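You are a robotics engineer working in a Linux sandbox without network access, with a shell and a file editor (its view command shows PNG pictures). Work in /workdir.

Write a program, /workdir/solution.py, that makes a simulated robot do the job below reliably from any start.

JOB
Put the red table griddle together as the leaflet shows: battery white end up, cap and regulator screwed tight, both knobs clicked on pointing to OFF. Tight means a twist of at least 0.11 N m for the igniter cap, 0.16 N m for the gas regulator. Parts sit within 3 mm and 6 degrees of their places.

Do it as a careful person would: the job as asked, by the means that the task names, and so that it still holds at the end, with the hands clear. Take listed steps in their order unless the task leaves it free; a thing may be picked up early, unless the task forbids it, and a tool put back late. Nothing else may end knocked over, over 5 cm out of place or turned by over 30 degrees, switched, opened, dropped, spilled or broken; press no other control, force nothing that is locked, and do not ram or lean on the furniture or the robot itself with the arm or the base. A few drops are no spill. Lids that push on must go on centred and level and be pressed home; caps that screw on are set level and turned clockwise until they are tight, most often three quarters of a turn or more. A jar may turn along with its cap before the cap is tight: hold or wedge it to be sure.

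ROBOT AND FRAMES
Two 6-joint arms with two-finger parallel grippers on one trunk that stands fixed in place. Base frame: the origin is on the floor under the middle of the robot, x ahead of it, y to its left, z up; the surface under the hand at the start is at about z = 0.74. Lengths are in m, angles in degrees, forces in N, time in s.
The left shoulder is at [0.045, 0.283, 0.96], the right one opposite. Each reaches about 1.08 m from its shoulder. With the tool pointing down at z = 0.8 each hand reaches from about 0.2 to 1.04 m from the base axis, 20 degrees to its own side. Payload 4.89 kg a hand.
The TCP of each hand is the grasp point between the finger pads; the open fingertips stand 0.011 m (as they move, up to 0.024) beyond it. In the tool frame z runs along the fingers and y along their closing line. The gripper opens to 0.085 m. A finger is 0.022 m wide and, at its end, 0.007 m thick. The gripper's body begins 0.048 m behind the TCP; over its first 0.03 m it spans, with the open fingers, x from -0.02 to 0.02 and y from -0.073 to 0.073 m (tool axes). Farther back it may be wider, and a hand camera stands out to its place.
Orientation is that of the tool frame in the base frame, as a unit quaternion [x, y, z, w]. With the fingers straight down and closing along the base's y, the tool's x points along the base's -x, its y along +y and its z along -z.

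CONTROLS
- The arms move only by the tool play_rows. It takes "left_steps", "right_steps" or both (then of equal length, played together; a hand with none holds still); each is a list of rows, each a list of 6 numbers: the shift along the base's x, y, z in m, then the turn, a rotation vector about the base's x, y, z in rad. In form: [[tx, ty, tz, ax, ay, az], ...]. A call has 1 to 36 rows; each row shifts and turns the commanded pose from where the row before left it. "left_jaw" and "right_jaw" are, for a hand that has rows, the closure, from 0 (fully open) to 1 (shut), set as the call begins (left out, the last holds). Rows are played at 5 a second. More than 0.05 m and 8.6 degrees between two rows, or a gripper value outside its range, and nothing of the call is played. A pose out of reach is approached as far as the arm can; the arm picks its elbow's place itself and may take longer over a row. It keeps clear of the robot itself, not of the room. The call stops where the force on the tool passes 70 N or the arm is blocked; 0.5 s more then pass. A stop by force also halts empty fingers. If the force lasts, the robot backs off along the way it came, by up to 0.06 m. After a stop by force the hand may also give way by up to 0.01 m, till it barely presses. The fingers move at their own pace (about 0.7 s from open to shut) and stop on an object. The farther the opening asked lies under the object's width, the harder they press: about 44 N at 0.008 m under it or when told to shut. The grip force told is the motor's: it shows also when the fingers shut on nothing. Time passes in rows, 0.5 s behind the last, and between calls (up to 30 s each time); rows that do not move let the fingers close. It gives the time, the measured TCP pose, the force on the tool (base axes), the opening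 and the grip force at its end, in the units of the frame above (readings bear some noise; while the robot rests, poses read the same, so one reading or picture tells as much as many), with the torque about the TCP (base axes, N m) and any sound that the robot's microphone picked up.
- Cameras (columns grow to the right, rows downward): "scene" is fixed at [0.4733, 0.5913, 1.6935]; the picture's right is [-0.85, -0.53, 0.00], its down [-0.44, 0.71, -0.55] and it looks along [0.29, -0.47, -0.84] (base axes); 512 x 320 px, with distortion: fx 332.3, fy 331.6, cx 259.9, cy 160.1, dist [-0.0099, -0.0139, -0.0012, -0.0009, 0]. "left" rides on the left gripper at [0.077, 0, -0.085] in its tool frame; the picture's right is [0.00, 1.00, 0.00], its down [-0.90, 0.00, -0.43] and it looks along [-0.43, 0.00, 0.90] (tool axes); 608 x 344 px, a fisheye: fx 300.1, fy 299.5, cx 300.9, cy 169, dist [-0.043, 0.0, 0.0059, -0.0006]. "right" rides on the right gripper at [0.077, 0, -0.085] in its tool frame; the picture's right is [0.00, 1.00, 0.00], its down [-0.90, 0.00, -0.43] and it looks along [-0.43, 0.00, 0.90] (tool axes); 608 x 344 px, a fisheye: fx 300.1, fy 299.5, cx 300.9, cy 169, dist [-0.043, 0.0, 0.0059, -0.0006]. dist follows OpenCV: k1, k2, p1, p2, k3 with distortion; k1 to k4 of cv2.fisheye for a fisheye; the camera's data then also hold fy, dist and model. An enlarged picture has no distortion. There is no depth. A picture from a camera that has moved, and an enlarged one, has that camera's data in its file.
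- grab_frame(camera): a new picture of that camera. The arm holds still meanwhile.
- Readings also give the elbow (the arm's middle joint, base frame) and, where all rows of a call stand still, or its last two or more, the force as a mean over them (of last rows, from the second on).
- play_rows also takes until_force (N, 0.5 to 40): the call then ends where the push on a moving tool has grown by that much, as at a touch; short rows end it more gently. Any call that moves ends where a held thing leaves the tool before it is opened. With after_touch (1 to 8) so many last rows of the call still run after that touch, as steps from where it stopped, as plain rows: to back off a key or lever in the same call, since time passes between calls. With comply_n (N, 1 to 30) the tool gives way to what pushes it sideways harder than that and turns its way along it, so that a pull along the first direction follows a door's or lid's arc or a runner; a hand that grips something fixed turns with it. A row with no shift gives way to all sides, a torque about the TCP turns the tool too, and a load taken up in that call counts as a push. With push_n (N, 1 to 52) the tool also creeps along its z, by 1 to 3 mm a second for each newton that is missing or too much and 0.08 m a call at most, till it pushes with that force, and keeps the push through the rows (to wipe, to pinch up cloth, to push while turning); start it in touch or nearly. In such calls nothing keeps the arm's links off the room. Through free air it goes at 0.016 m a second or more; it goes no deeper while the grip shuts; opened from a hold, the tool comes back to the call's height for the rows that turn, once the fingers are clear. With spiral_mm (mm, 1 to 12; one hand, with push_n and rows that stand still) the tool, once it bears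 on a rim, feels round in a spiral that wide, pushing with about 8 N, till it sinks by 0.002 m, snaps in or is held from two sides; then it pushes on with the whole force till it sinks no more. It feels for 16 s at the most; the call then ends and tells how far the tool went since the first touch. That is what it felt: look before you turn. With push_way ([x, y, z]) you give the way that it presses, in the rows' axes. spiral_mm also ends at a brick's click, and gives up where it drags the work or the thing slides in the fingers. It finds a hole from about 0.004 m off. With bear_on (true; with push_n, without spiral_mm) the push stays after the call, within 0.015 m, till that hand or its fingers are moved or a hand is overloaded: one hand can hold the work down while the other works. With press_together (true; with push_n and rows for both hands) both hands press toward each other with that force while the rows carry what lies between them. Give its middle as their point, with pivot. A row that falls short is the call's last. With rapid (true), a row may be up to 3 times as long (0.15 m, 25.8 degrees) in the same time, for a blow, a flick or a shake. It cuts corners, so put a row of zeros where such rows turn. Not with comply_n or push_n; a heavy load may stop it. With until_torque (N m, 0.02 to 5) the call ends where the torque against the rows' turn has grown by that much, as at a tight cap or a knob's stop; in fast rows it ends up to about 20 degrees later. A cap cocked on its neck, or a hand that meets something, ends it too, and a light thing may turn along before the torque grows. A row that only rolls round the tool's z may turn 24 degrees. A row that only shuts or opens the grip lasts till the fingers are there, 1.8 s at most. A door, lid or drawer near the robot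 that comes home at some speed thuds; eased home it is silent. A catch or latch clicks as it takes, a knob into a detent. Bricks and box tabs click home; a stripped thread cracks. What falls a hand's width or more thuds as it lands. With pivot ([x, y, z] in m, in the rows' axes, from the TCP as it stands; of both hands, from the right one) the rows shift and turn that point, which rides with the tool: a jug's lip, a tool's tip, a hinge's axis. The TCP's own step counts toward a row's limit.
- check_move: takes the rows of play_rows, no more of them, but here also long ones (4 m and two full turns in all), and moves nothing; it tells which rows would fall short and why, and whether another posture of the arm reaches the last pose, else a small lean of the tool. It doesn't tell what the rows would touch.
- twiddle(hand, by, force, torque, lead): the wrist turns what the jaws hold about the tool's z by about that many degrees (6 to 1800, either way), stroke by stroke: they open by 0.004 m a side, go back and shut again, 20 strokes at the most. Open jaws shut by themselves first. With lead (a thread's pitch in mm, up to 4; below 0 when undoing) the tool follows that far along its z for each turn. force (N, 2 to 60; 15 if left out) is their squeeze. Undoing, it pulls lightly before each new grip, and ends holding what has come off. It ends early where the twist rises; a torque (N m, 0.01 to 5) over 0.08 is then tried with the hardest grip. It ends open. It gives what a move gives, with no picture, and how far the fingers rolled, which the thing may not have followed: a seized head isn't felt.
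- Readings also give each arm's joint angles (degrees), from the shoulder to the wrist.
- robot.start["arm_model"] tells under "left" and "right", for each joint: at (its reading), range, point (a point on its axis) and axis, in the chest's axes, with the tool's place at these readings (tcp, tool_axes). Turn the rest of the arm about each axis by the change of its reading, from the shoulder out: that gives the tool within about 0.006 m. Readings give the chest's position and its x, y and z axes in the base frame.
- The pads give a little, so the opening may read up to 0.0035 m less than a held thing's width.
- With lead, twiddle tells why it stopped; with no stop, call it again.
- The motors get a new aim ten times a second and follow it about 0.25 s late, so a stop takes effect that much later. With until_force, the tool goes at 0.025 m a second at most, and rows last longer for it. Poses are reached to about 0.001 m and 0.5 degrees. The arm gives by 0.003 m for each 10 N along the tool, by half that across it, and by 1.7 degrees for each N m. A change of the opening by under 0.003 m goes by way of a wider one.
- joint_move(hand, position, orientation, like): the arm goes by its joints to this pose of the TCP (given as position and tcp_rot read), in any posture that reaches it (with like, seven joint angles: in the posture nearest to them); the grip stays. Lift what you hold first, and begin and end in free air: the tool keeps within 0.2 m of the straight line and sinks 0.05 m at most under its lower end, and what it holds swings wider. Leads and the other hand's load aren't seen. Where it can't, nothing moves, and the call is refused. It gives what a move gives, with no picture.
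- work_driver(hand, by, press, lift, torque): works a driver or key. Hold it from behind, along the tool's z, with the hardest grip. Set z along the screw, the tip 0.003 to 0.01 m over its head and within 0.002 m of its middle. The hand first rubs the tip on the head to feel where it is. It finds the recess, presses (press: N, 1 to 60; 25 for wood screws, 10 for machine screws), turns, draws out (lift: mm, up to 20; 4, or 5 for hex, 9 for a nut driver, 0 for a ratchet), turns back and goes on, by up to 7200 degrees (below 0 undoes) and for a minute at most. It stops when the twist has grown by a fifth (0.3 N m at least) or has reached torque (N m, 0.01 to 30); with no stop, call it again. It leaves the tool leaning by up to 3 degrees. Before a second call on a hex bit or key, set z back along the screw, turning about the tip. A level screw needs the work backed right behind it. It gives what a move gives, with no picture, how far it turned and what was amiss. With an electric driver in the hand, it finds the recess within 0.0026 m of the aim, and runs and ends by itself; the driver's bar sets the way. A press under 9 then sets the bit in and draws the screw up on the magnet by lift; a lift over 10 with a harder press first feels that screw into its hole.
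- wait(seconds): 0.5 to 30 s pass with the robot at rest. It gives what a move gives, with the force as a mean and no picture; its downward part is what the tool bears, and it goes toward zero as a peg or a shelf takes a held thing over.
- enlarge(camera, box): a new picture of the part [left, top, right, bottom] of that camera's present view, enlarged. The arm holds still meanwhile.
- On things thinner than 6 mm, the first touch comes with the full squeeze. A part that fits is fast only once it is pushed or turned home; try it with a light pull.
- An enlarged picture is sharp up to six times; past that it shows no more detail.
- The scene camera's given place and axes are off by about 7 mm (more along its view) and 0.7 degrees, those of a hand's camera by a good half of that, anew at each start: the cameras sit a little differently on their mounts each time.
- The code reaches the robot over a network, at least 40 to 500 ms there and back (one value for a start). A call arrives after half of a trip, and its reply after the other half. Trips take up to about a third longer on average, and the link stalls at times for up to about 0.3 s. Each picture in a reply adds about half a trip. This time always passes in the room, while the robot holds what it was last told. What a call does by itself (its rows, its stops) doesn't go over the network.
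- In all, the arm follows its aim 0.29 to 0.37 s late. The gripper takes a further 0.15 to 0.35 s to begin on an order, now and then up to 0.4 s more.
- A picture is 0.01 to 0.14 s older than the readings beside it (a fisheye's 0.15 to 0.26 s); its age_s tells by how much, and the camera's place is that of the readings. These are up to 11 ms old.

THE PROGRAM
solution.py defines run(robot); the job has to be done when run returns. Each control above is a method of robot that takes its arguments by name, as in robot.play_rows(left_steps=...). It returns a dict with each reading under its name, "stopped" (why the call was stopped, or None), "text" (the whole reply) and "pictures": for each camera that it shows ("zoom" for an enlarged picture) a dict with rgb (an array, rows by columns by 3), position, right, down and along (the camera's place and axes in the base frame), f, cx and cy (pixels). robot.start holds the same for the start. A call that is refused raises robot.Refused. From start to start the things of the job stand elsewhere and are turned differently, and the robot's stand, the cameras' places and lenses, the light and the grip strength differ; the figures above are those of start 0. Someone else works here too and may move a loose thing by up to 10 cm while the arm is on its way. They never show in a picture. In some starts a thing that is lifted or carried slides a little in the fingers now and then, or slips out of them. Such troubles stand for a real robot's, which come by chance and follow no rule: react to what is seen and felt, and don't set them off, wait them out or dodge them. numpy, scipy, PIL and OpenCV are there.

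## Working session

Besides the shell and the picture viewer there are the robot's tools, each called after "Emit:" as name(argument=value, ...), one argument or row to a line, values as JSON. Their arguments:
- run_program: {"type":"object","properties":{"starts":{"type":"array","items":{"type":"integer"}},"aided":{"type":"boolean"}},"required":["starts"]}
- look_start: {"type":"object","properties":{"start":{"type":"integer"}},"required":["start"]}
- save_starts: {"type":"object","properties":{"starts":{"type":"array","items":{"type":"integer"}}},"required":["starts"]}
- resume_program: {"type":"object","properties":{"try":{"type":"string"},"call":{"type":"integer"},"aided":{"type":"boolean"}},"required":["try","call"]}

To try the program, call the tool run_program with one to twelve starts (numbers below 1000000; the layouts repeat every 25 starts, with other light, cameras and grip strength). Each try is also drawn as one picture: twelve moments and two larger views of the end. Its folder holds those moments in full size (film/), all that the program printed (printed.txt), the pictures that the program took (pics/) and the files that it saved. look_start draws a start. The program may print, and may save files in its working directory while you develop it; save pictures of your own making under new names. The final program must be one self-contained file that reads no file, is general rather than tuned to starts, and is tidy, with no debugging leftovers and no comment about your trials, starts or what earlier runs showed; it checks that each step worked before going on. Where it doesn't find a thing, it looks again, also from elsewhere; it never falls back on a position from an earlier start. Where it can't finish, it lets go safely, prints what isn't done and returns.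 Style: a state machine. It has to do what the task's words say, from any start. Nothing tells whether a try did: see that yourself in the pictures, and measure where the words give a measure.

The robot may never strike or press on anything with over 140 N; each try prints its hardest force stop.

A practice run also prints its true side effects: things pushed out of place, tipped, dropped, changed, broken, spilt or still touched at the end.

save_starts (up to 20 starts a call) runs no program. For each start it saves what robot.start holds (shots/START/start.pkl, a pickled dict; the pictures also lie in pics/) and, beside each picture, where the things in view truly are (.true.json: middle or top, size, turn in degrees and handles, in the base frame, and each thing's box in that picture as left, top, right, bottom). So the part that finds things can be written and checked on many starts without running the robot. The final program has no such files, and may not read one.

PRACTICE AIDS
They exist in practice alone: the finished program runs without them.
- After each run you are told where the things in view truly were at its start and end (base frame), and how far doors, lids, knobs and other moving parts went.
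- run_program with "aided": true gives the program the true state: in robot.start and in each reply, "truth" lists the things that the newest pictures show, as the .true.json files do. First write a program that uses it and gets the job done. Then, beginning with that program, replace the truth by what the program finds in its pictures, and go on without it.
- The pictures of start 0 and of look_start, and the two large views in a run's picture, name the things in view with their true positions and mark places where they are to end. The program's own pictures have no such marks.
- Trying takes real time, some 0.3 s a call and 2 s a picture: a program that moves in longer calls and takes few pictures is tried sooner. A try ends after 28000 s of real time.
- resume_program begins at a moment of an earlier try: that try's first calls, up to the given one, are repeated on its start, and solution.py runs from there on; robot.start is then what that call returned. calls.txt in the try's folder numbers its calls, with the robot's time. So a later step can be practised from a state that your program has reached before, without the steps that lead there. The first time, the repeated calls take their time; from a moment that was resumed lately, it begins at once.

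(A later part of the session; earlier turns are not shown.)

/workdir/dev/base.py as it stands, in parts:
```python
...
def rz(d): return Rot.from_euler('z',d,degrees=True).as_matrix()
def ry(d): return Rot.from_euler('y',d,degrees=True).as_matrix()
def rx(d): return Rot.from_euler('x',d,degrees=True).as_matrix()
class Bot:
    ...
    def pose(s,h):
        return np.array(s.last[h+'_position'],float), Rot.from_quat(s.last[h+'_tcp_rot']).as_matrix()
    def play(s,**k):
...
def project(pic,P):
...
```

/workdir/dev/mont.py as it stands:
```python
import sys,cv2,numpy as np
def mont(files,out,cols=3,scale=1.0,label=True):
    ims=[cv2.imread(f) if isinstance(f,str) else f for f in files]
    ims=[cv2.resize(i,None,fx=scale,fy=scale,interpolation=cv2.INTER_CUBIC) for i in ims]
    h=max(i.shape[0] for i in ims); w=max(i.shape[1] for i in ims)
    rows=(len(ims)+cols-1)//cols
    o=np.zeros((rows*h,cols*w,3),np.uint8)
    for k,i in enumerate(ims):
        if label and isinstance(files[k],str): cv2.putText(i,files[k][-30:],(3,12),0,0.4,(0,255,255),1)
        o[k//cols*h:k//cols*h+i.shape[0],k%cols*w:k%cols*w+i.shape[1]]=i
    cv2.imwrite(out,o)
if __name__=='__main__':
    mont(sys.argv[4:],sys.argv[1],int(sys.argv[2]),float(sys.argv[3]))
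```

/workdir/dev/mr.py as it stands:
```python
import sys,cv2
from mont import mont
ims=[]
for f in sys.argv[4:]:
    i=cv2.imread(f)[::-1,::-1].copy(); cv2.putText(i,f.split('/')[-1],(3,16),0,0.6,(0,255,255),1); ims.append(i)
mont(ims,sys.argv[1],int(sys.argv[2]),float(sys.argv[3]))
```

View /workdir/dev/m.png

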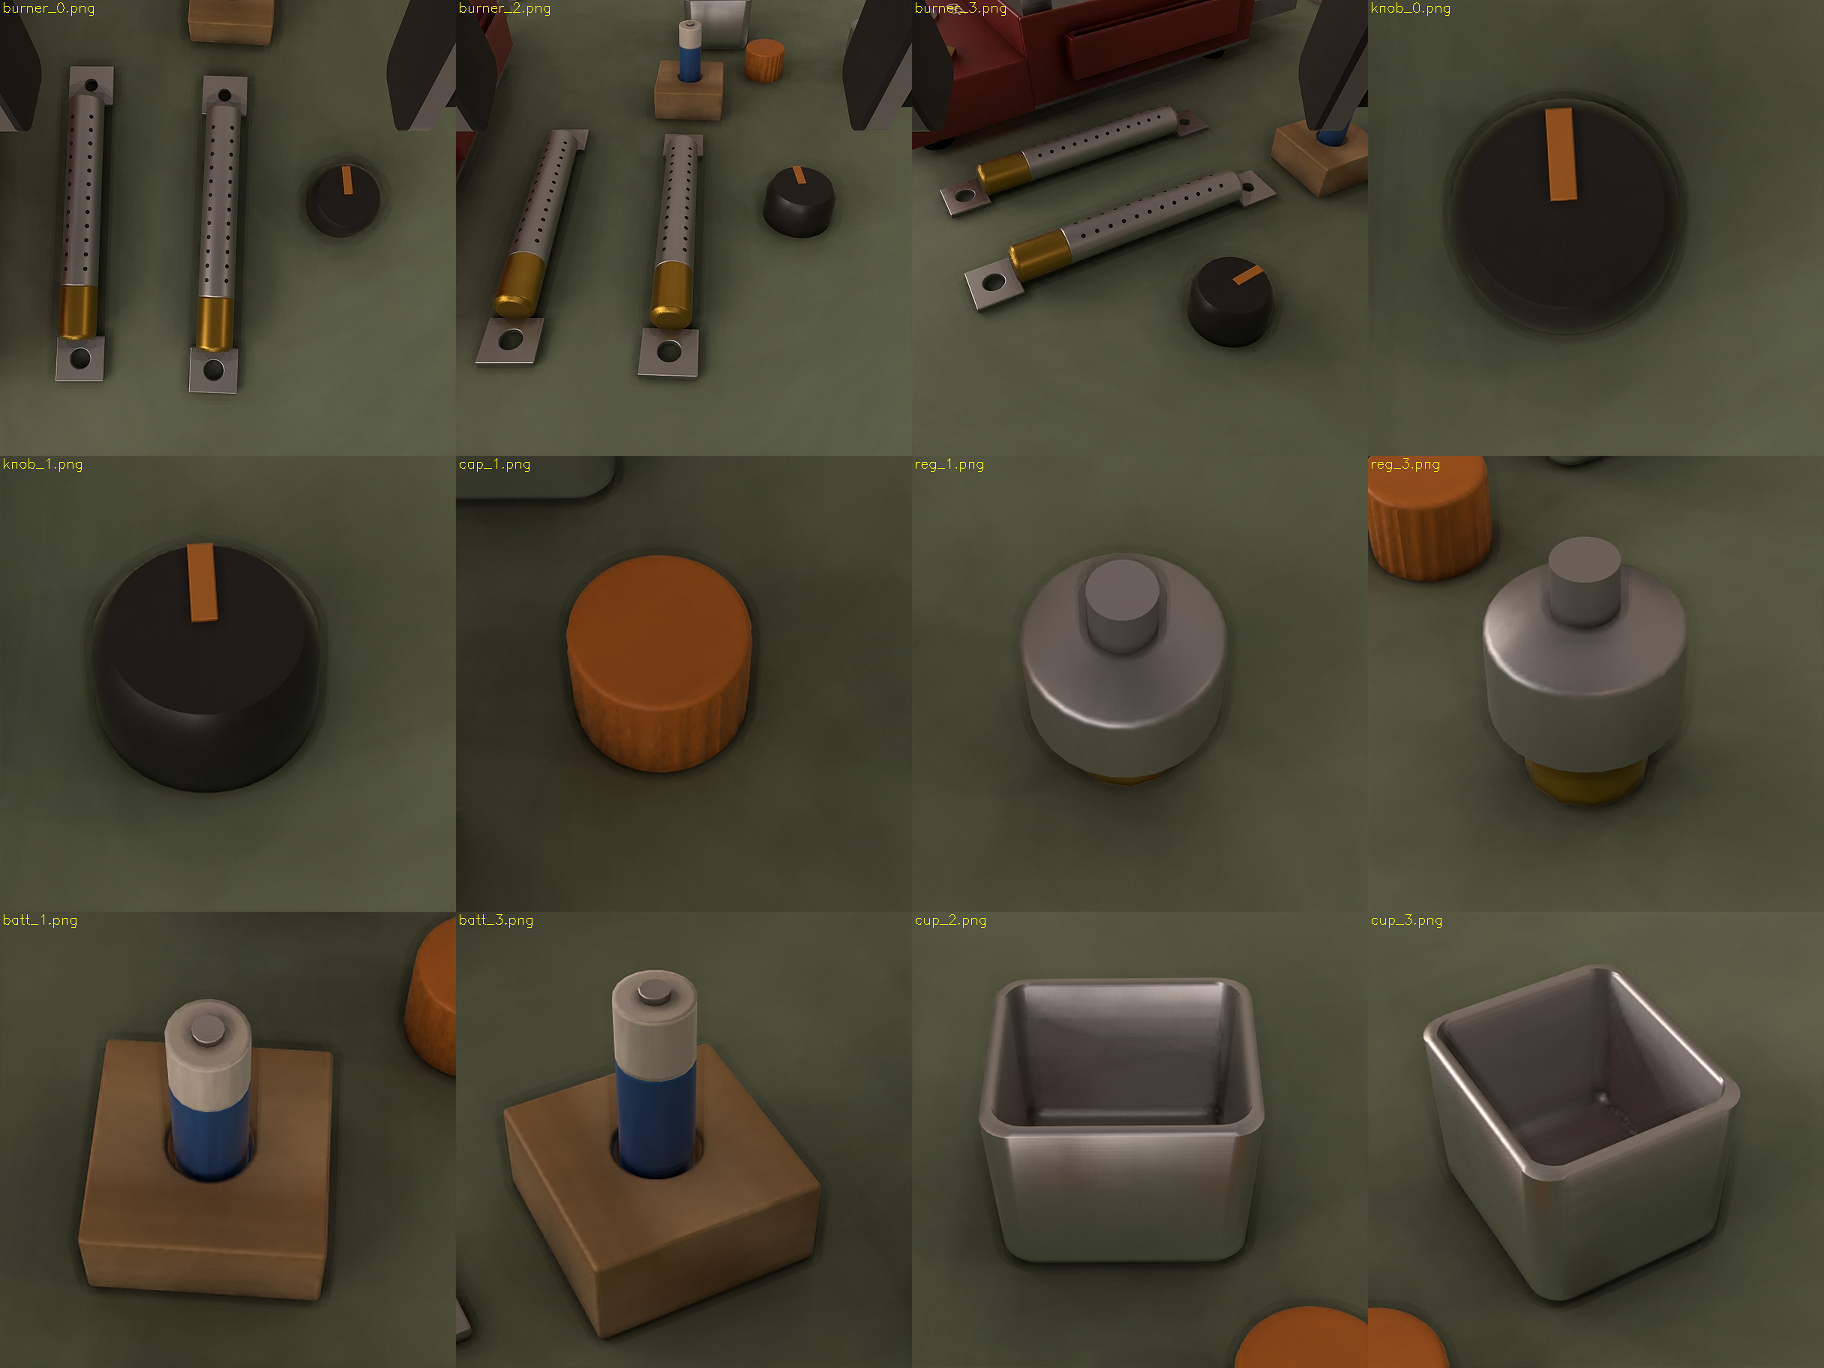

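View /workdir/dev/m2.png

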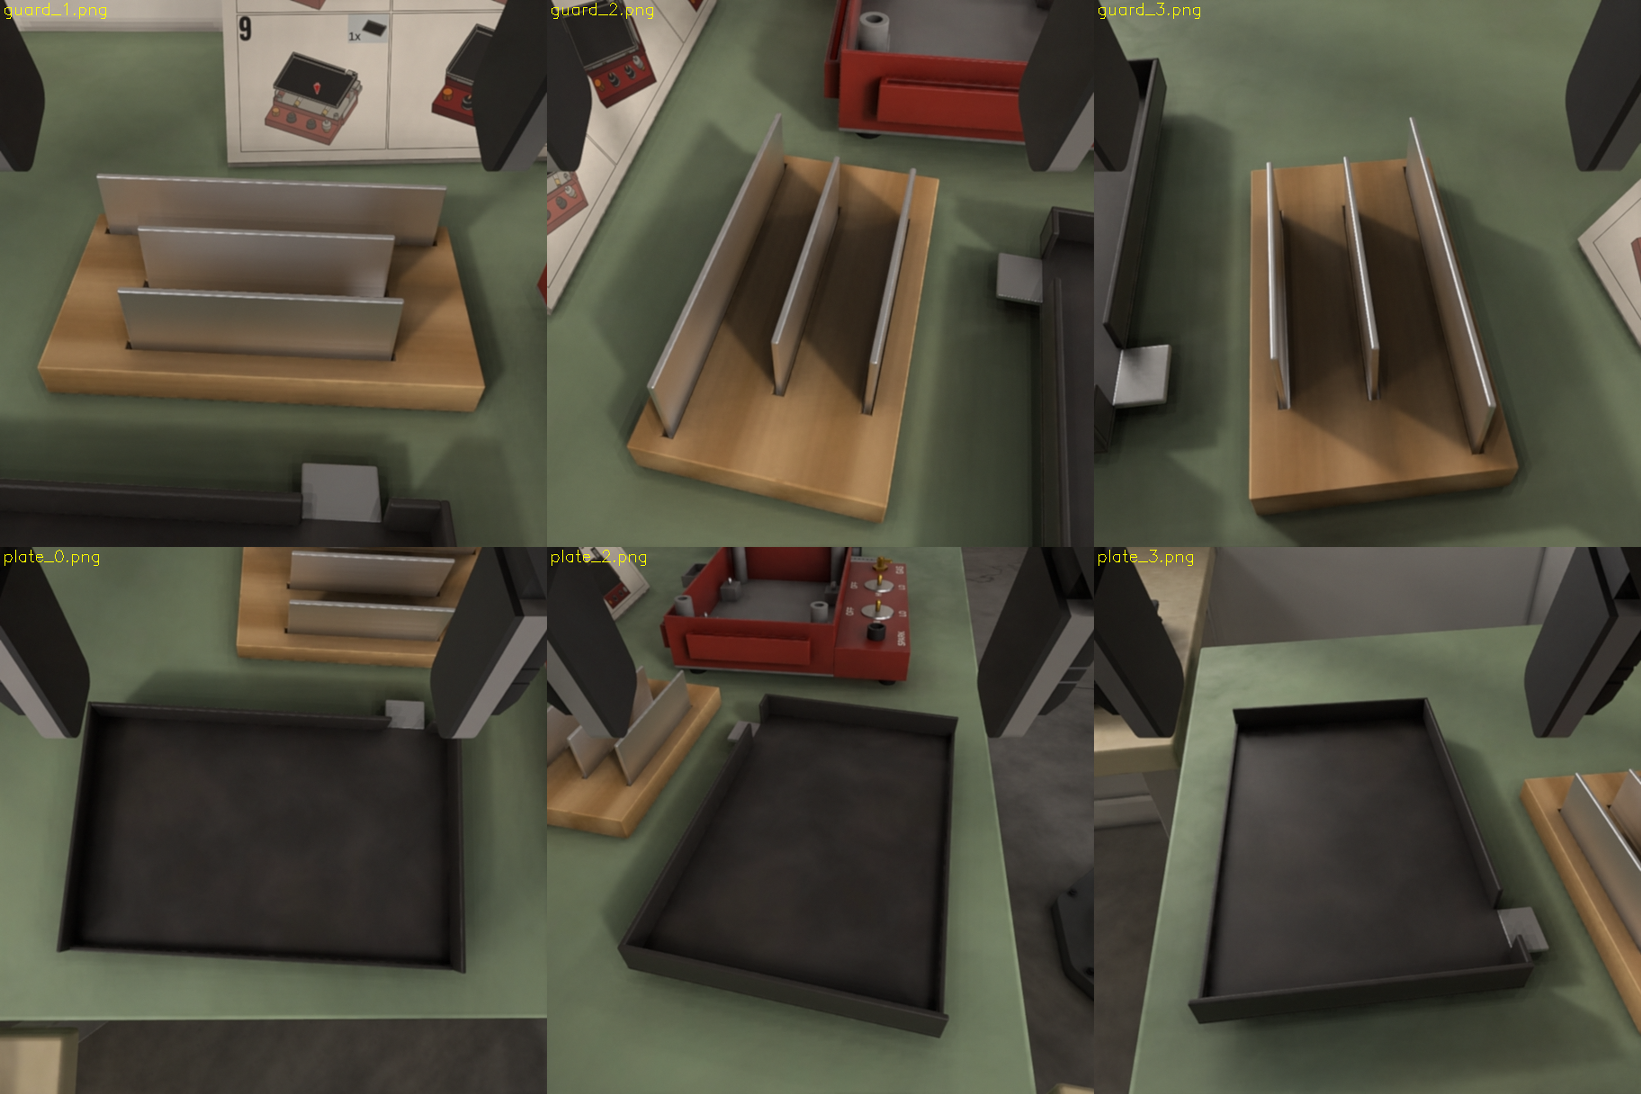

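```bash
cd /workdir; d=runs/005_start0; python3 dev/mr.py dev/m.png 3 1 $d/{bodyR_1,bodyR_2,bodyR_3,bodyL_2,bodyR_6,bodyL_6,bodyL_7,bodyL_8,bodyR_8}.png
```

```text
(no output)
```

View /workdir/dev/m.png

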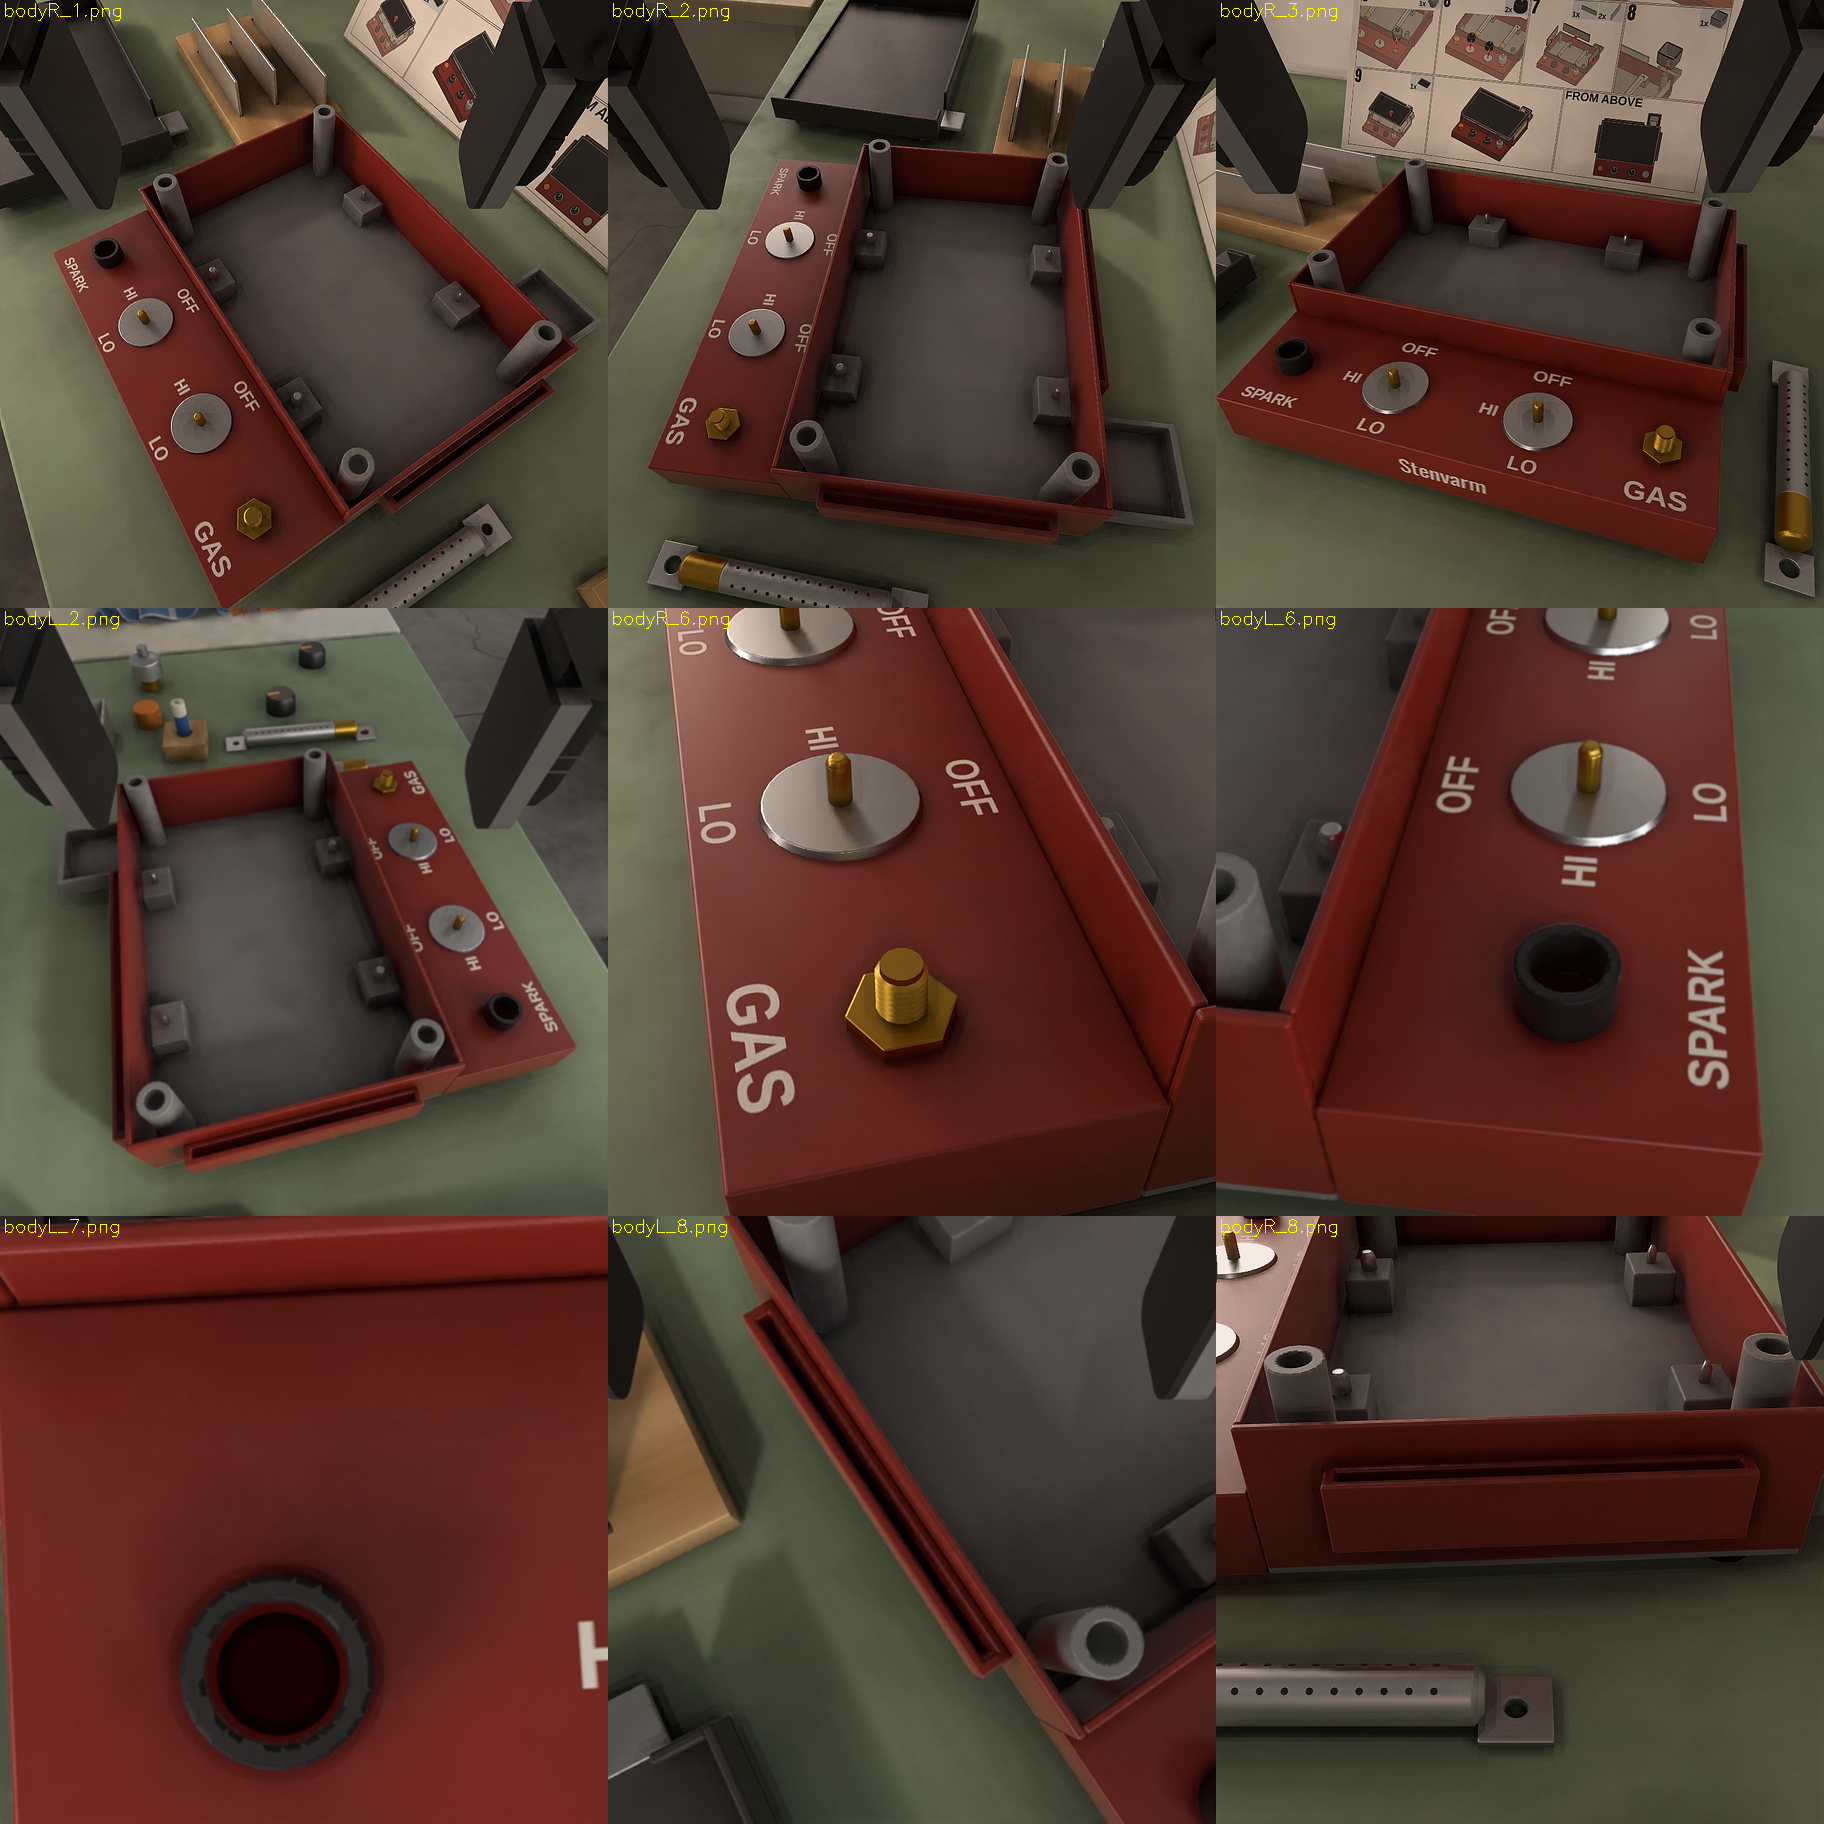

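```bash
cd /workdir; cat > dev/tri.py <<'E'
import sys; sys.path.insert(0,'dev')
from base import *
from scipy.optimize import least_squares
d='runs/005_start0/'
off=dict(bodyR_1=(0,0),bodyR_2=(608,0),bodyR_3=(1216,0),bodyL_2=(0,608),bodyR_6=(608,608),bodyL_6=(1216,608),bodyL_7=(0,1216),bodyL_8=(608,1216),bodyR_8=(1216,1216))
obs=dict(
bodyR_1=dict(pFL=(165,182),pBL=(324,111),pBR=(546,333),pFR=(357,464),sL=(140,314),sR=(198,417),stud=(253,516),neck=(106,248),panFL=(53,254),fFR=(344,517),fBR=(579,348),fFL=(139,190),nFL=(213,269),nFR=(297,396),nBL=(363,189),nBR=(461,293),dL=(146,323),dR=(201,423),cupBL=(542,269),cupBR=(600,319),slotRB=(555,391),slotRF=(392,509)),
bodyR_2=dict(pFL=(880,146),pBL=(1058,160),pBR=(1082,468),pFR=(806,436),sL=(787,230),sR=(752,323),stud=(719,415),neck=(809,174),panFL=(781,160),panFR=(648,467),fFR=(772,470),fBR=(1113,516),nFL=(870,236),nFR=(840,366),nBL=(1049,250),nBR=(1056,394),dL=(790,240),dR=(757,332),cupBL=(1175,424),cupBR=(1194,523),slotRB=(1058,529),slotRF=(817,501)),
bodyR_3=dict(pFL=(1323,258),pBL=(1415,163),pBR=(1716,204),pFR=(1704,328),sL=(1393,371),sR=(1538,402),stud=(1665,430),neck=(1293,349),panFL=(1217,398),panFR=(1717,529),fFR=(1731,371),fBR=(1737,211),fFL=(1291,283),nBL=(1486,215),nBR=(1626,236),dL=(1395,387),dR=(1538,421)),
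bodyL_2=dict(pFL=(426,1031),pBL=(155,1098),pBR=(135,781),pFR=(315,755),sL=(459,918),sR=(414,830),stud=(387,773),neck=(505,1005),panFL=(576,1047),panFR=(413,762),nFL=(380,969),nFR=(333,844),nBL=(166,1014),nBR=(155,874),dL=(456,928),dR=(412,841),fFL=(463,1066),slotLF=(424,1099),slotLB=(187,1161),cupBR=(62,831),cupBL=(57,882),slotKL=(112,1138),slotKR=(110,874)),
bodyR_6=dict(sR=(838,760),stud=(901,964),panFR=(726,1196),dR=(840,803),fFR=(1200,1009),panBR=(1165,1101)),
bodyL_6=dict(sL=(1591,748),neck=(1567,955),panFL=(1762,1154),dL=(1589,791),nFL=(1331,829),fFL=(1287,1012),panBL=(1319,1107)),
bodyL_7=dict(neck=(276,1673),panBL=(5,1306)),
bodyL_8=dict(pFL=(1106,1643),slotLF=(982,1677),slotLB=(744,1315),fFL=(1082,1739)),
bodyR_8=dict(pFR=(1295,1359),pBR=(1770,1345),nFR=(1338,1372),nBR=(1707,1362),nFL=(1367,1252),nBL=(1652,1246),fFR=(1231,1426),slotRF=(1321,1485),slotRB=(1760,1469)))
pics={k:pickle.load(open(d+k+'.pkl','rb'))[0] for k in obs}
names=sorted({n for o in obs.values() for n in o})
def corr(p,x):
    A=np.array([p['right'],p['down'],p['along']]).T
    q=dict(p); q['position']=p['position']+A@x[:3]; B=A@Rot.from_rotvec(x[3:]).as_matrix()
    q['right'],q['down'],q['along']=B.T; return q
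def res(x):
    r=[]
    for k,o in obs.items():
        p=corr(pics[k],x[:6] if 'R_' in k else x[6:12])
        for n,uv in o.items():
            i=names.index(n); r.append(project(p,x[12+3*i:15+3*i])[0]-(607-(np.array(uv)-off[k])))
    return np.r_[np.concatenate(r),x[:3]/0.004,x[6:9]/0.004,x[3:6]/0.007,x[9:12]/0.007]
x0=np.r_[np.zeros(12),np.tile([0.82,0.07,0.78],len(names))]
s=least_squares(res,x0,loss='soft_l1',x_scale=0.001); x=s.x
print(np.round(x[:12]*1000,2),np.sqrt(np.mean(s.fun**2)))
P=dict(zip(names,x[12:].reshape(-1,3)))
c=np.mean([P[k] for k in ['pFL','pFR','pBL','pBR']],0); c[2]=0.74
v=P['pFL']+P['pBL']-P['pFR']-P['pBR']; th=np.degrees(np.arctan2(-v[0],v[1])); print(c,th)
for n in names: print(n,np.round(rz(-th)@(P[n]-c)*1000,1))
E
python3 dev/tri.py
```

```text
[-5.27 -1.53 -1.24 -2.27 10.17  2.11 -0.74  2.51  0.69  4.18 -9.99 -5.89] 0.9887800003483858
[0.85196491 0.07793291 0.74      ] 3.2495514854077747
cupBL [145.5 -72.5  38.6]
cupBR [ 145.9 -129.6   37.3]
dL [-133.2   43.2   48.8]
dR [-132.7  -42.6   48.2]
fBR [  90.  -139.2   69.6]
fFL [-89.2 137.6  73.2]
fFR [ -89.2 -138.3   71.8]
nBL [71.1 60.1 44.4]
nBR [ 72.  -59.6  43.5]
nFL [-72.   59.7  44.4]
nFR [-72.  -58.9  43.5]
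neck [-132.8  108.8   61.1]
pBL [ 71.7 121.7  84.2]
pBR [  71.7 -121.3   83.1]
pFL [-71.7 120.8  84.7]
pFR [ -71.7 -121.2   83.1]
panBL [-89.7 137.4  45.5]
panBR [-49.3 -85.4 -44.3]
panFL [-169.6  138.9   47.7]
panFR [-169.1 -139.2   46.3]
sL [-132.8   42.9   61.4]
sR [-132.3  -42.7   60.9]
slotKL [118.4 114.4   0.6]
slotKR [ 95.9 -41.6  71.4]
slotLB [ 63.1 149.3  60.1]
slotLF [-63.8 149.4  65.2]
slotRB [  65.3 -148.9   56.9]
slotRF [ -64.6 -148.    56.1]
stud [-132.2 -109.2   62.4]
```

```bash
cd /workdir; cat > dev/geo.py <<'E'
# parametric edge fitting, for measuring the parts only
import sys; sys.path.insert(0,'/workdir/dev')
from base import *
from scipy.optimize import least_squares
from scipy.ndimage import map_coordinates, gaussian_filter1d
def load(f):
    p,e=pickle.load(open(f,'rb')); p=dict(p); p['read']=e; p['name']=f.split('/')[-1][:-4]; return p
def corr(p,x):
    A=np.array([p['right'],p['down'],p['along']]).T
    U,_,Vt=np.linalg.svd(A); A=U@Vt
    q=dict(p); q['position']=p['position']+A@x[:3]*1e-3; B=A@Rot.from_rotvec(np.array(x[3:6])*1e-3).as_matrix()
    q['right'],q['down'],q['along']=B.T
    if len(x)>6: q['f']=p['f']*(1+x[6]*1e-3)
    return q
class M:
    def __init__(s,eye): s.P=[];s.T=[];s.N=[];s.box=[];s.cyl=[];s.eye=eye
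    def line(s,name,a,b,n=12):
        a=np.array(a,float);b=np.array(b,float); t=(np.arange(n)+.5)/n
        s.P.append(a+t[:,None]*(b-a)); s.T.append(np.tile((b-a)/np.linalg.norm(b-a),(n,1))); s.N+=[name]*n
    def rect(s,name,x0,x1,y0,y1,z,nx=12,ny=12,sides='fblr'):
        if 'f' in sides: s.line(name+'f',(x0,y0,z),(x0,y1,z),ny)
        if 'b' in sides: s.line(name+'b',(x1,y0,z),(x1,y1,z),ny)
        if 'r' in sides: s.line(name+'r',(x0,y0,z),(x1,y0,z),nx)
        if 'l' in sides: s.line(name+'l',(x0,y1,z),(x1,y1,z),nx)
    def circ(s,name,c,r,n=24,ax=2,a0=0,a1=360):
        a=np.radians(a0+(np.arange(n)+.5)/n*(a1-a0)); e=np.eye(3); u,v=e[(ax+1)%3],e[(ax+2)%3]
        s.P.append(np.array(c)+r*(np.cos(a)[:,None]*u+np.sin(a)[:,None]*v)); s.T.append(-np.sin(a)[:,None]*u+np.cos(a)[:,None]*v); s.N+=[name]*n
    def sil(s,name,c0,c1,r0,r1=None,n=6):
        r1=r0 if r1 is None else r1
        c0=np.array(c0,float);c1=np.array(c1,float); L=np.linalg.norm(c1-c0); a=(c1-c0)/L
        d=s.eye-c0; h=d@a; d=d-h*a; D=np.linalg.norm(d); u=d/D; v=np.cross(a,u)
        co=np.clip((r0+(r1-r0)*h/L)/D,-1,1); si=np.sqrt(1-co*co)
        for sg in (1,-1):
            w=co*u+sg*si*v; s.line(name,c0+r0*w,c1+r1*w,n)
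    def solid(s,x0,x1,y0,y1,z0,z1): s.box.append((np.minimum([x0,y0,z0],[x1,y1,z1]),np.maximum([x0,y0,z0],[x1,y1,z1])))
    def rod(s,c,r,z0,z1,ax=2): s.cyl.append((np.array(c,float),r,z0,z1,ax))
    def done(s): s.P=np.concatenate(s.P); s.T=np.concatenate(s.T); s.N=np.array(s.N); return s
def hidden(P,eye,box,cyl,m=0.4):
    D=eye-P; D/=np.linalg.norm(D,axis=1,keepdims=True); D=np.where(np.abs(D)<1e-9,1e-9,D); h=np.zeros(len(P),bool)
    for lo,hi in box:
        a=(lo+m-P)/D;b=(hi-m-P)/D; t0=np.minimum(a,b).max(1);t1=np.maximum(a,b).min(1); h|=(t1>np.maximum(t0,0))
    for c,r,z0,z1,ax in cyl:
        i=[(ax+1)%3,(ax+2)%3]; o=P[:,i]-c; d=D[:,i]; A=(d*d).sum(1);B=(o*d).sum(1);C=(o*o).sum(1)-(r-m)**2
        q=B*B-A*C; sq=np.sqrt(np.maximum(q,0)); a=(z0+m-P[:,ax])/D[:,ax];b=(z1-m-P[:,ax])/D[:,ax]
        t0=np.maximum((-B-sq)/A,np.minimum(a,b));t1=np.minimum((-B+sq)/A,np.maximum(a,b)); h|=(q>0)&(t1>np.maximum(t0,0))
    return h
def feat(p):
    if 'feat' not in p:
        f=cv2.GaussianBlur(p['rgb'].astype(np.float32),(0,0),0.6); R,G,B=f[...,0],f[...,1],f[...,2]
        p['feat']=np.dstack([(R+G+B)/3,1.5*(R-G),1.5*((R+G)/2-B)])
    return p['feat']
def search(p,uv,n,W):
    s=np.arange(-W-2,W+2.01,0.5); t=np.stack([-n[:,1],n[:,0]],1); F=feat(p); prof=0
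    for k in (-1.5,0,1.5):
        q=(uv[:,None]+s[None,:,None]*n[:,None]+k*t[:,None]).astype(np.float32)
        prof=prof+cv2.remap(F,q[...,0],q[...,1],cv2.INTER_LINEAR,borderMode=cv2.BORDER_REPLICATE)/3
    g=np.linalg.norm(gaussian_filter1d(prof,1.2,axis=1,order=1),axis=2)*2
    pk=(g[:,1:-1]>=g[:,:-2])&(g[:,1:-1]>g[:,2:])&(np.abs(s[1:-1])<=W)
    sc=np.where(pk,g[:,1:-1]*np.exp(-0.5*(s[1:-1]/(0.7*W))**2),0); i=sc.argmax(1)+1; r=np.arange(len(i))
    a,b,c=g[r,i-1],g[r,i],g[r,i+1]; return s[i]+0.25*(a-c)/np.minimum(a-2*b+c,-1e-6),np.where(sc.max(1)>0,b,0)
def fit(views,model,par,free,Ws=(5,4,3,2,2,2),prior={},show=None,mask=None):
    # views: list of (pic, camera key); par: dict incl. X,Y,Z(mm),TH(deg), cam params key+'0..5'
    def geom(par,p,ck):
        q=corr(p,[par[ck+str(i)] for i in range(6)]+[par.get(ck+'6',0)]); R=rz(par['TH'])@ry(par.get('RY',0))@rx(par.get('RX',0)); o=np.array([par['X'],par['Y'],par['Z']])
        eye=R.T@(q['position']*1000-o); m=model(par,M(eye)).done()
        return m,project(q,(m.P@R.T+o)/1000),project(q,((m.P+0.1*m.T)@R.T+o)/1000)
    for W in Ws:
        obs=[]
        for p,ck in views:
            feat(p); m,uv,uv2=geom(par,p,ck); t=uv2-uv; L=np.linalg.norm(t,axis=1); t/=L[:,None]+1e-12; n=np.stack([t[:,1],-t[:,0]],1)
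            H,Wd=p['rgb'].shape[:2]
            ok=~hidden(m.P,m.eye,m.box,m.cyl)&(uv.min(1)>6)&(uv[:,0]<Wd-7)&(uv[:,1]<H-7)&(L>0.35*np.median(L))
            q=np.stack([(uv[:,0]-p['cx'])/p['f'],(uv[:,1]-p['cy'])/p['f']],1)
            ok&=~((q[:,1]>0.14)&(np.abs(q[:,0])>0.28))
            o,g=search(p,uv,n,W); ok&=g>2.0
            obs.append((ok,uv+o[:,None]*n,n,np.minimum(g/8,1),m.N,uv))
        def res(x):
            q=dict(par); q.update(zip(free,x)); r=[]
            for (p,ck),(ok,tg,n,w,_,_) in zip(views,obs):
                r.append((((geom(q,p,ck)[1]-tg)*n).sum(1)*w)[ok])
            r.append([(q[k]-v)/s for k,(v,s) in prior.items()]); r.append([(q[k]-par[k])*0.05 for k in free])
            return np.concatenate(r)
        if not free: break
        x=np.array([par[k] for k in free],float); r=res(x); J=np.stack([(res(x+0.01*e)-r)/0.01 for e in np.eye(len(x))],1); dx=np.zeros(len(x))
        for _ in range(15):
            e=r+J@dx; w=1/(1+(e/(0.25*W))**2); w[-len(free)-len(prior):]=1; A=J.T@(J*w[:,None]); dx=-np.linalg.solve(A,J.T@(w*r))
        par.update(zip(free,x+dx)); e=res(x+dx); sd=dict(zip(free,np.sqrt(np.diag(np.linalg.inv(A)))*0.5))
    if free:
        print('n',len(e),'median',np.median(np.abs(e)))
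        print('  '.join(f'{k}={par[k]:.2f}({sd[k]:.2f})' for k in free))
    ims=[]
    for (p,ck),(ok,tg,n,w,N,_) in zip(views,obs):
        m,uv,_=geom(par,p,ck); vis=~hidden(m.P,m.eye,m.box,m.cyl); S=1.5
        im=cv2.resize(np.clip(p['rgb'][...,::-1]*1.4,0,255).astype(np.uint8),None,fx=S,fy=S,interpolation=cv2.INTER_CUBIC); e=((uv-tg)*n).sum(1)
        for u,o,v,ee in zip(uv,ok,vis,e):
            if v and np.abs(u).max()<2000: cv2.circle(im,tuple((((u+.5)*S-.5)*16).astype(int)),16,(0,255,0) if o and abs(ee)<1 else (255,255,0) if o else (255,0,255),-1,cv2.LINE_AA,4)
        ims.append(im[::-1,::-1].copy())
        if show=='stat': print(p['name'],ok.sum(),np.round(np.median(np.abs(e[ok])),2))
    return ims
E
cat > dev/fitbody.py <<'E'
from geo import *
from mont import mont
import glob,json
def body(p,m):
    g=lambda *k:[p[x] for x in k]
    a,b,h,t,pf,ph,zb,zf=g('a','b','h','t','pf','ph','zb','zf')
    m.rect('top',-a,a,-b,b,h,20,30); m.rect('in',-a+t,a-t,-b+t,b-t,h,20,30); m.rect('floor',-a+t,a-t,-b+t,b-t,zf,20,30)
    m.rect('panel',pf,-a,-b,b,ph,12,30); m.rect('foot',pf,-a,-b,b,zb,12,30,'flr')
    for s in (1,-1):
        m.line('v',(pf,s*b,zb),(pf,s*b,ph),5); m.line('v',(a,s*b,zf),(a,s*b,h),6)
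        m.solid(-a,a,s*b,s*(b-t),zb,h); m.solid(s*a,s*(a-t),-b,b,zb,h)
        for u in (1,-1):
            c=np.array([u*p['px'],s*p['py']]); m.circ('post',(*c,p['pz']),p['pr']); m.circ('hole',(*c,p['pz']),p['pri'],16); m.sil('ps',(*c,zf),(*c,p['pz']),p['pr']); m.rod(c,p['pr'],zf,p['pz'])
            c=np.array([u*p['nx'],s*p['ny']]); m.rect('blk',c[0]-p['bx'],c[0]+p['bx'],c[1]-p['by'],c[1]+p['by'],p['bz'],5,5); m.solid(c[0]-p['bx'],c[0]+p['bx'],c[1]-p['by'],c[1]+p['by'],zf,p['bz'])
            k='B' if u>0 else 'F'
            m.sil('pin',(*c,p['bz']+1),(*c,p['nz']-4),p['nr'+k],n=3); m.circ('pintop',(*c,p['nz']),p['nt'+k],8); m.rod(c,p['nr'+k],p['bz'],p['nz']-3)
        c=np.array([p['dx'],s*p['dy']]); m.circ('dial',(*c,p['dz']),p['dr'],36); m.sil('stem',(*c,p['dz']+1),(*c,p['sz']-2),p['sr'],n=4); m.circ('stemtop',(*c,p['sz']),p['st'],8); m.rod(c,p['sr'],p['dz'],p['sz']-2)
        y0,y1,y2=s*p['s0'],s*p['s1'],s*p['s2']
        m.rect('so',-p['sx'],p['sx'],min(s*b,y2),max(s*b,y2),p['sh'],16,2,'fb'+('l' if s>0 else 'r')); m.rect('si',-p['sxi'],p['sxi'],min(y0,y1),max(y0,y1),p['sh'],16,2)
        m.line('sb',(-p['sx'],y2,p['sl']),(p['sx'],y2,p['sl'])); m.solid(-p['sx'],p['sx'],s*b,y2,p['sl'],p['sh'])
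    m.rect('ko',a,p['s2']-b+a,p['ky']-p['sx']-30,p['ky']+p['sx']+30,p['sh'],2,20,'blr'); m.rect('ki',p['s0']-b+a,p['s1']-b+a,p['ky']-p['sxi']-30,p['ky']+p['sxi']+30,p['sh'],2,20)
    m.solid(pf,-a,-b,b,zb,ph)
    c=np.array([p['kx'],p['ey']]); m.circ('neck',(*c,p['ez']),p['er']); m.circ('necki',(*c,p['ez']),p['eri']); m.sil('ns',(*c,ph),(*c,p['ez']),p['er'],n=4); m.circ('neckb',(*c,ph),p['er']); m.rod(c,p['er'],ph,p['ez'])
    c=np.array([p['gx'],p['gy']]); m.circ('stud',(*c,p['gz']),p['gt'],12); m.sil('gs',(*c,p['hz']),(*c,p['gz']-2),p['gr'],n=4); m.rod(c,p['gr'],ph,p['gz']-1)
    for k in range(6):
        a0,a1=np.radians(60*k),np.radians(60*k+60); m.line('hex',(*(c+p['hr']*np.array([np.cos(a0),np.sin(a0)])),p['hz']),(*(c+p['hr']*np.array([np.cos(a1),np.sin(a1)])),p['hz']),4)
    m.rect('cup',a,p['cx'],p['cy0'],p['cy1'],p['cz'],8,8,'blr'); m.rect('cupi',p['cx0'],p['cx']-p['ct'],p['cy0']+p['ct'],p['cy1']-p['ct'],p['cz'],8,8,'blr')
    return m
par=dict(X=852,Y=78,Z=741.5,TH=3.25,a=90,b=139,h=70,t=3,pf=-169.5,ph=45.5,zb=8,zf=12,px=72,py=121.3,pz=82,pr=9.5,pri=5.3,nx=72,ny=60,bx=11,by=13,bz=32,nz=43,nrF=4,nrB=2.5,ntF=2.5,ntB=1.3,
 dx=-133,dy=43,dz=47,dr=20.5,sz=60,sr=3,st=2,s0=141,s1=146,s2=149,sx=65,sxi=62,sh=57,sl=28,ky=28,kx=-133,ey=109,ez=59.5,er=11.3,eri=8.5,gx=-133,gy=-109,gz=61,gt=4.5,gr=5.5,hz=49,hr=12,cx=146,cy0=-130,cy1=-72,cz=36.5,cx0=93,ct=4)
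for k,v in zip('RL',[[-5.27,-1.53,-1.24,-2.27,10.17,2.11],[-0.74,2.51,0.69,4.18,-9.99,-5.89]]):
    for i in range(6): par[k+str(i)]=v[i]
if __name__=='__main__':
    views=[(load(f),f.split('body')[1][0]) for f in sorted(glob.glob('/workdir/runs/005_start0/body*.pkl'))]
    cam=[k+str(i) for k in 'RL' for i in range(6)]
    free=[k for k in par if k not in ('pz','cx0')]
    ims=fit(views,body,par,free,Ws=(6,5,4,3,2.5,2.5,2),show='stat')
    json.dump(par,open('/workdir/dev/body.json','w'))
    for (p,_),im in zip(views,ims): cv2.imwrite('/workdir/dev/o_'+p['name']+'.png',im)
E
time python3 dev/fitbody.py; python3 dev/mont.py dev/m.png 2 1 dev/o_body{R_2,L_2,R_8,L_8}.png
```

```text
n 8551 median 0.4928054249514977
X=852.48(0.01)  Y=77.00(0.01)  Z=740.55(0.04)  TH=3.25(0.01)  a=89.91(0.02)  b=139.36(0.02)  h=69.73(0.03)  t=2.54(0.02)  pf=-169.87(0.02)  ph=45.79(0.03)  zb=11.65(0.06)  zf=15.97(0.05)  px=72.14(0.02)  py=121.62(0.02)  pr=8.96(0.01)  pri=5.06(0.02)  nx=71.81(0.02)  ny=59.77(0.03)  bx=10.72(0.03)  by=13.98(0.03)  bz=33.98(0.04)  nz=43.17(0.04)  nrF=3.90(0.04)  nrB=0.58(0.06)  ntF=2.29(0.03)  ntB=0.54(0.05)  dx=-133.16(0.02)  dy=42.48(0.02)  dz=47.94(0.03)  dr=19.05(0.01)  sz=59.84(0.05)  sr=2.80(0.02)  st=2.18(0.03)  s0=139.58(0.03)  s1=147.51(0.03)  s2=150.62(0.02)  sx=64.66(0.06)  sxi=61.42(0.07)  sh=55.53(0.04)  sl=31.35(0.08)  ky=26.48(0.59)  kx=-133.17(0.02)  ey=109.75(0.02)  ez=58.89(0.05)  er=10.04(0.01)  eri=7.81(0.03)  gx=-133.12(0.03)  gy=-109.35(0.02)  gz=61.21(0.06)  gt=4.56(0.03)  gr=4.74(0.04)  hz=49.75(0.05)  hr=11.08(0.02)  cx=141.71(0.10)  cy0=-128.40(0.08)  cy1=-75.23(0.08)  cz=37.92(0.11)  ct=-0.00(0.07)  R0=-4.18(0.04)  R1=-1.63(0.04)  R2=-1.42(0.06)  R3=1.43(0.11)  R4=4.41(0.13)  R5=-0.37(0.14)  L0=-1.95(0.04)  L1=1.28(0.03)  L2=2.76(0.05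)  L3=-1.52(0.10)  L4=-4.03(0.11)  L5=-0.17(0.14)
bodyL_0 766 0.63
bodyL_1 873 0.35
bodyL_2 889 0.72
bodyL_3 777 0.65
bodyL_5 195 0.57
bodyL_6 243 0.68
bodyL_7 53 0.34
bodyL_8 196 0.23
bodyL_9 335 0.6
bodyR_0 781 0.5
bodyR_1 913 0.46
bodyR_2 931 0.41
bodyR_3 783 0.72
bodyR_5 192 0.79
bodyR_6 218 0.4
bodyR_8 336 0.49
real	1m35.078s
user	1m35.248s
sys	0m0.710s
```

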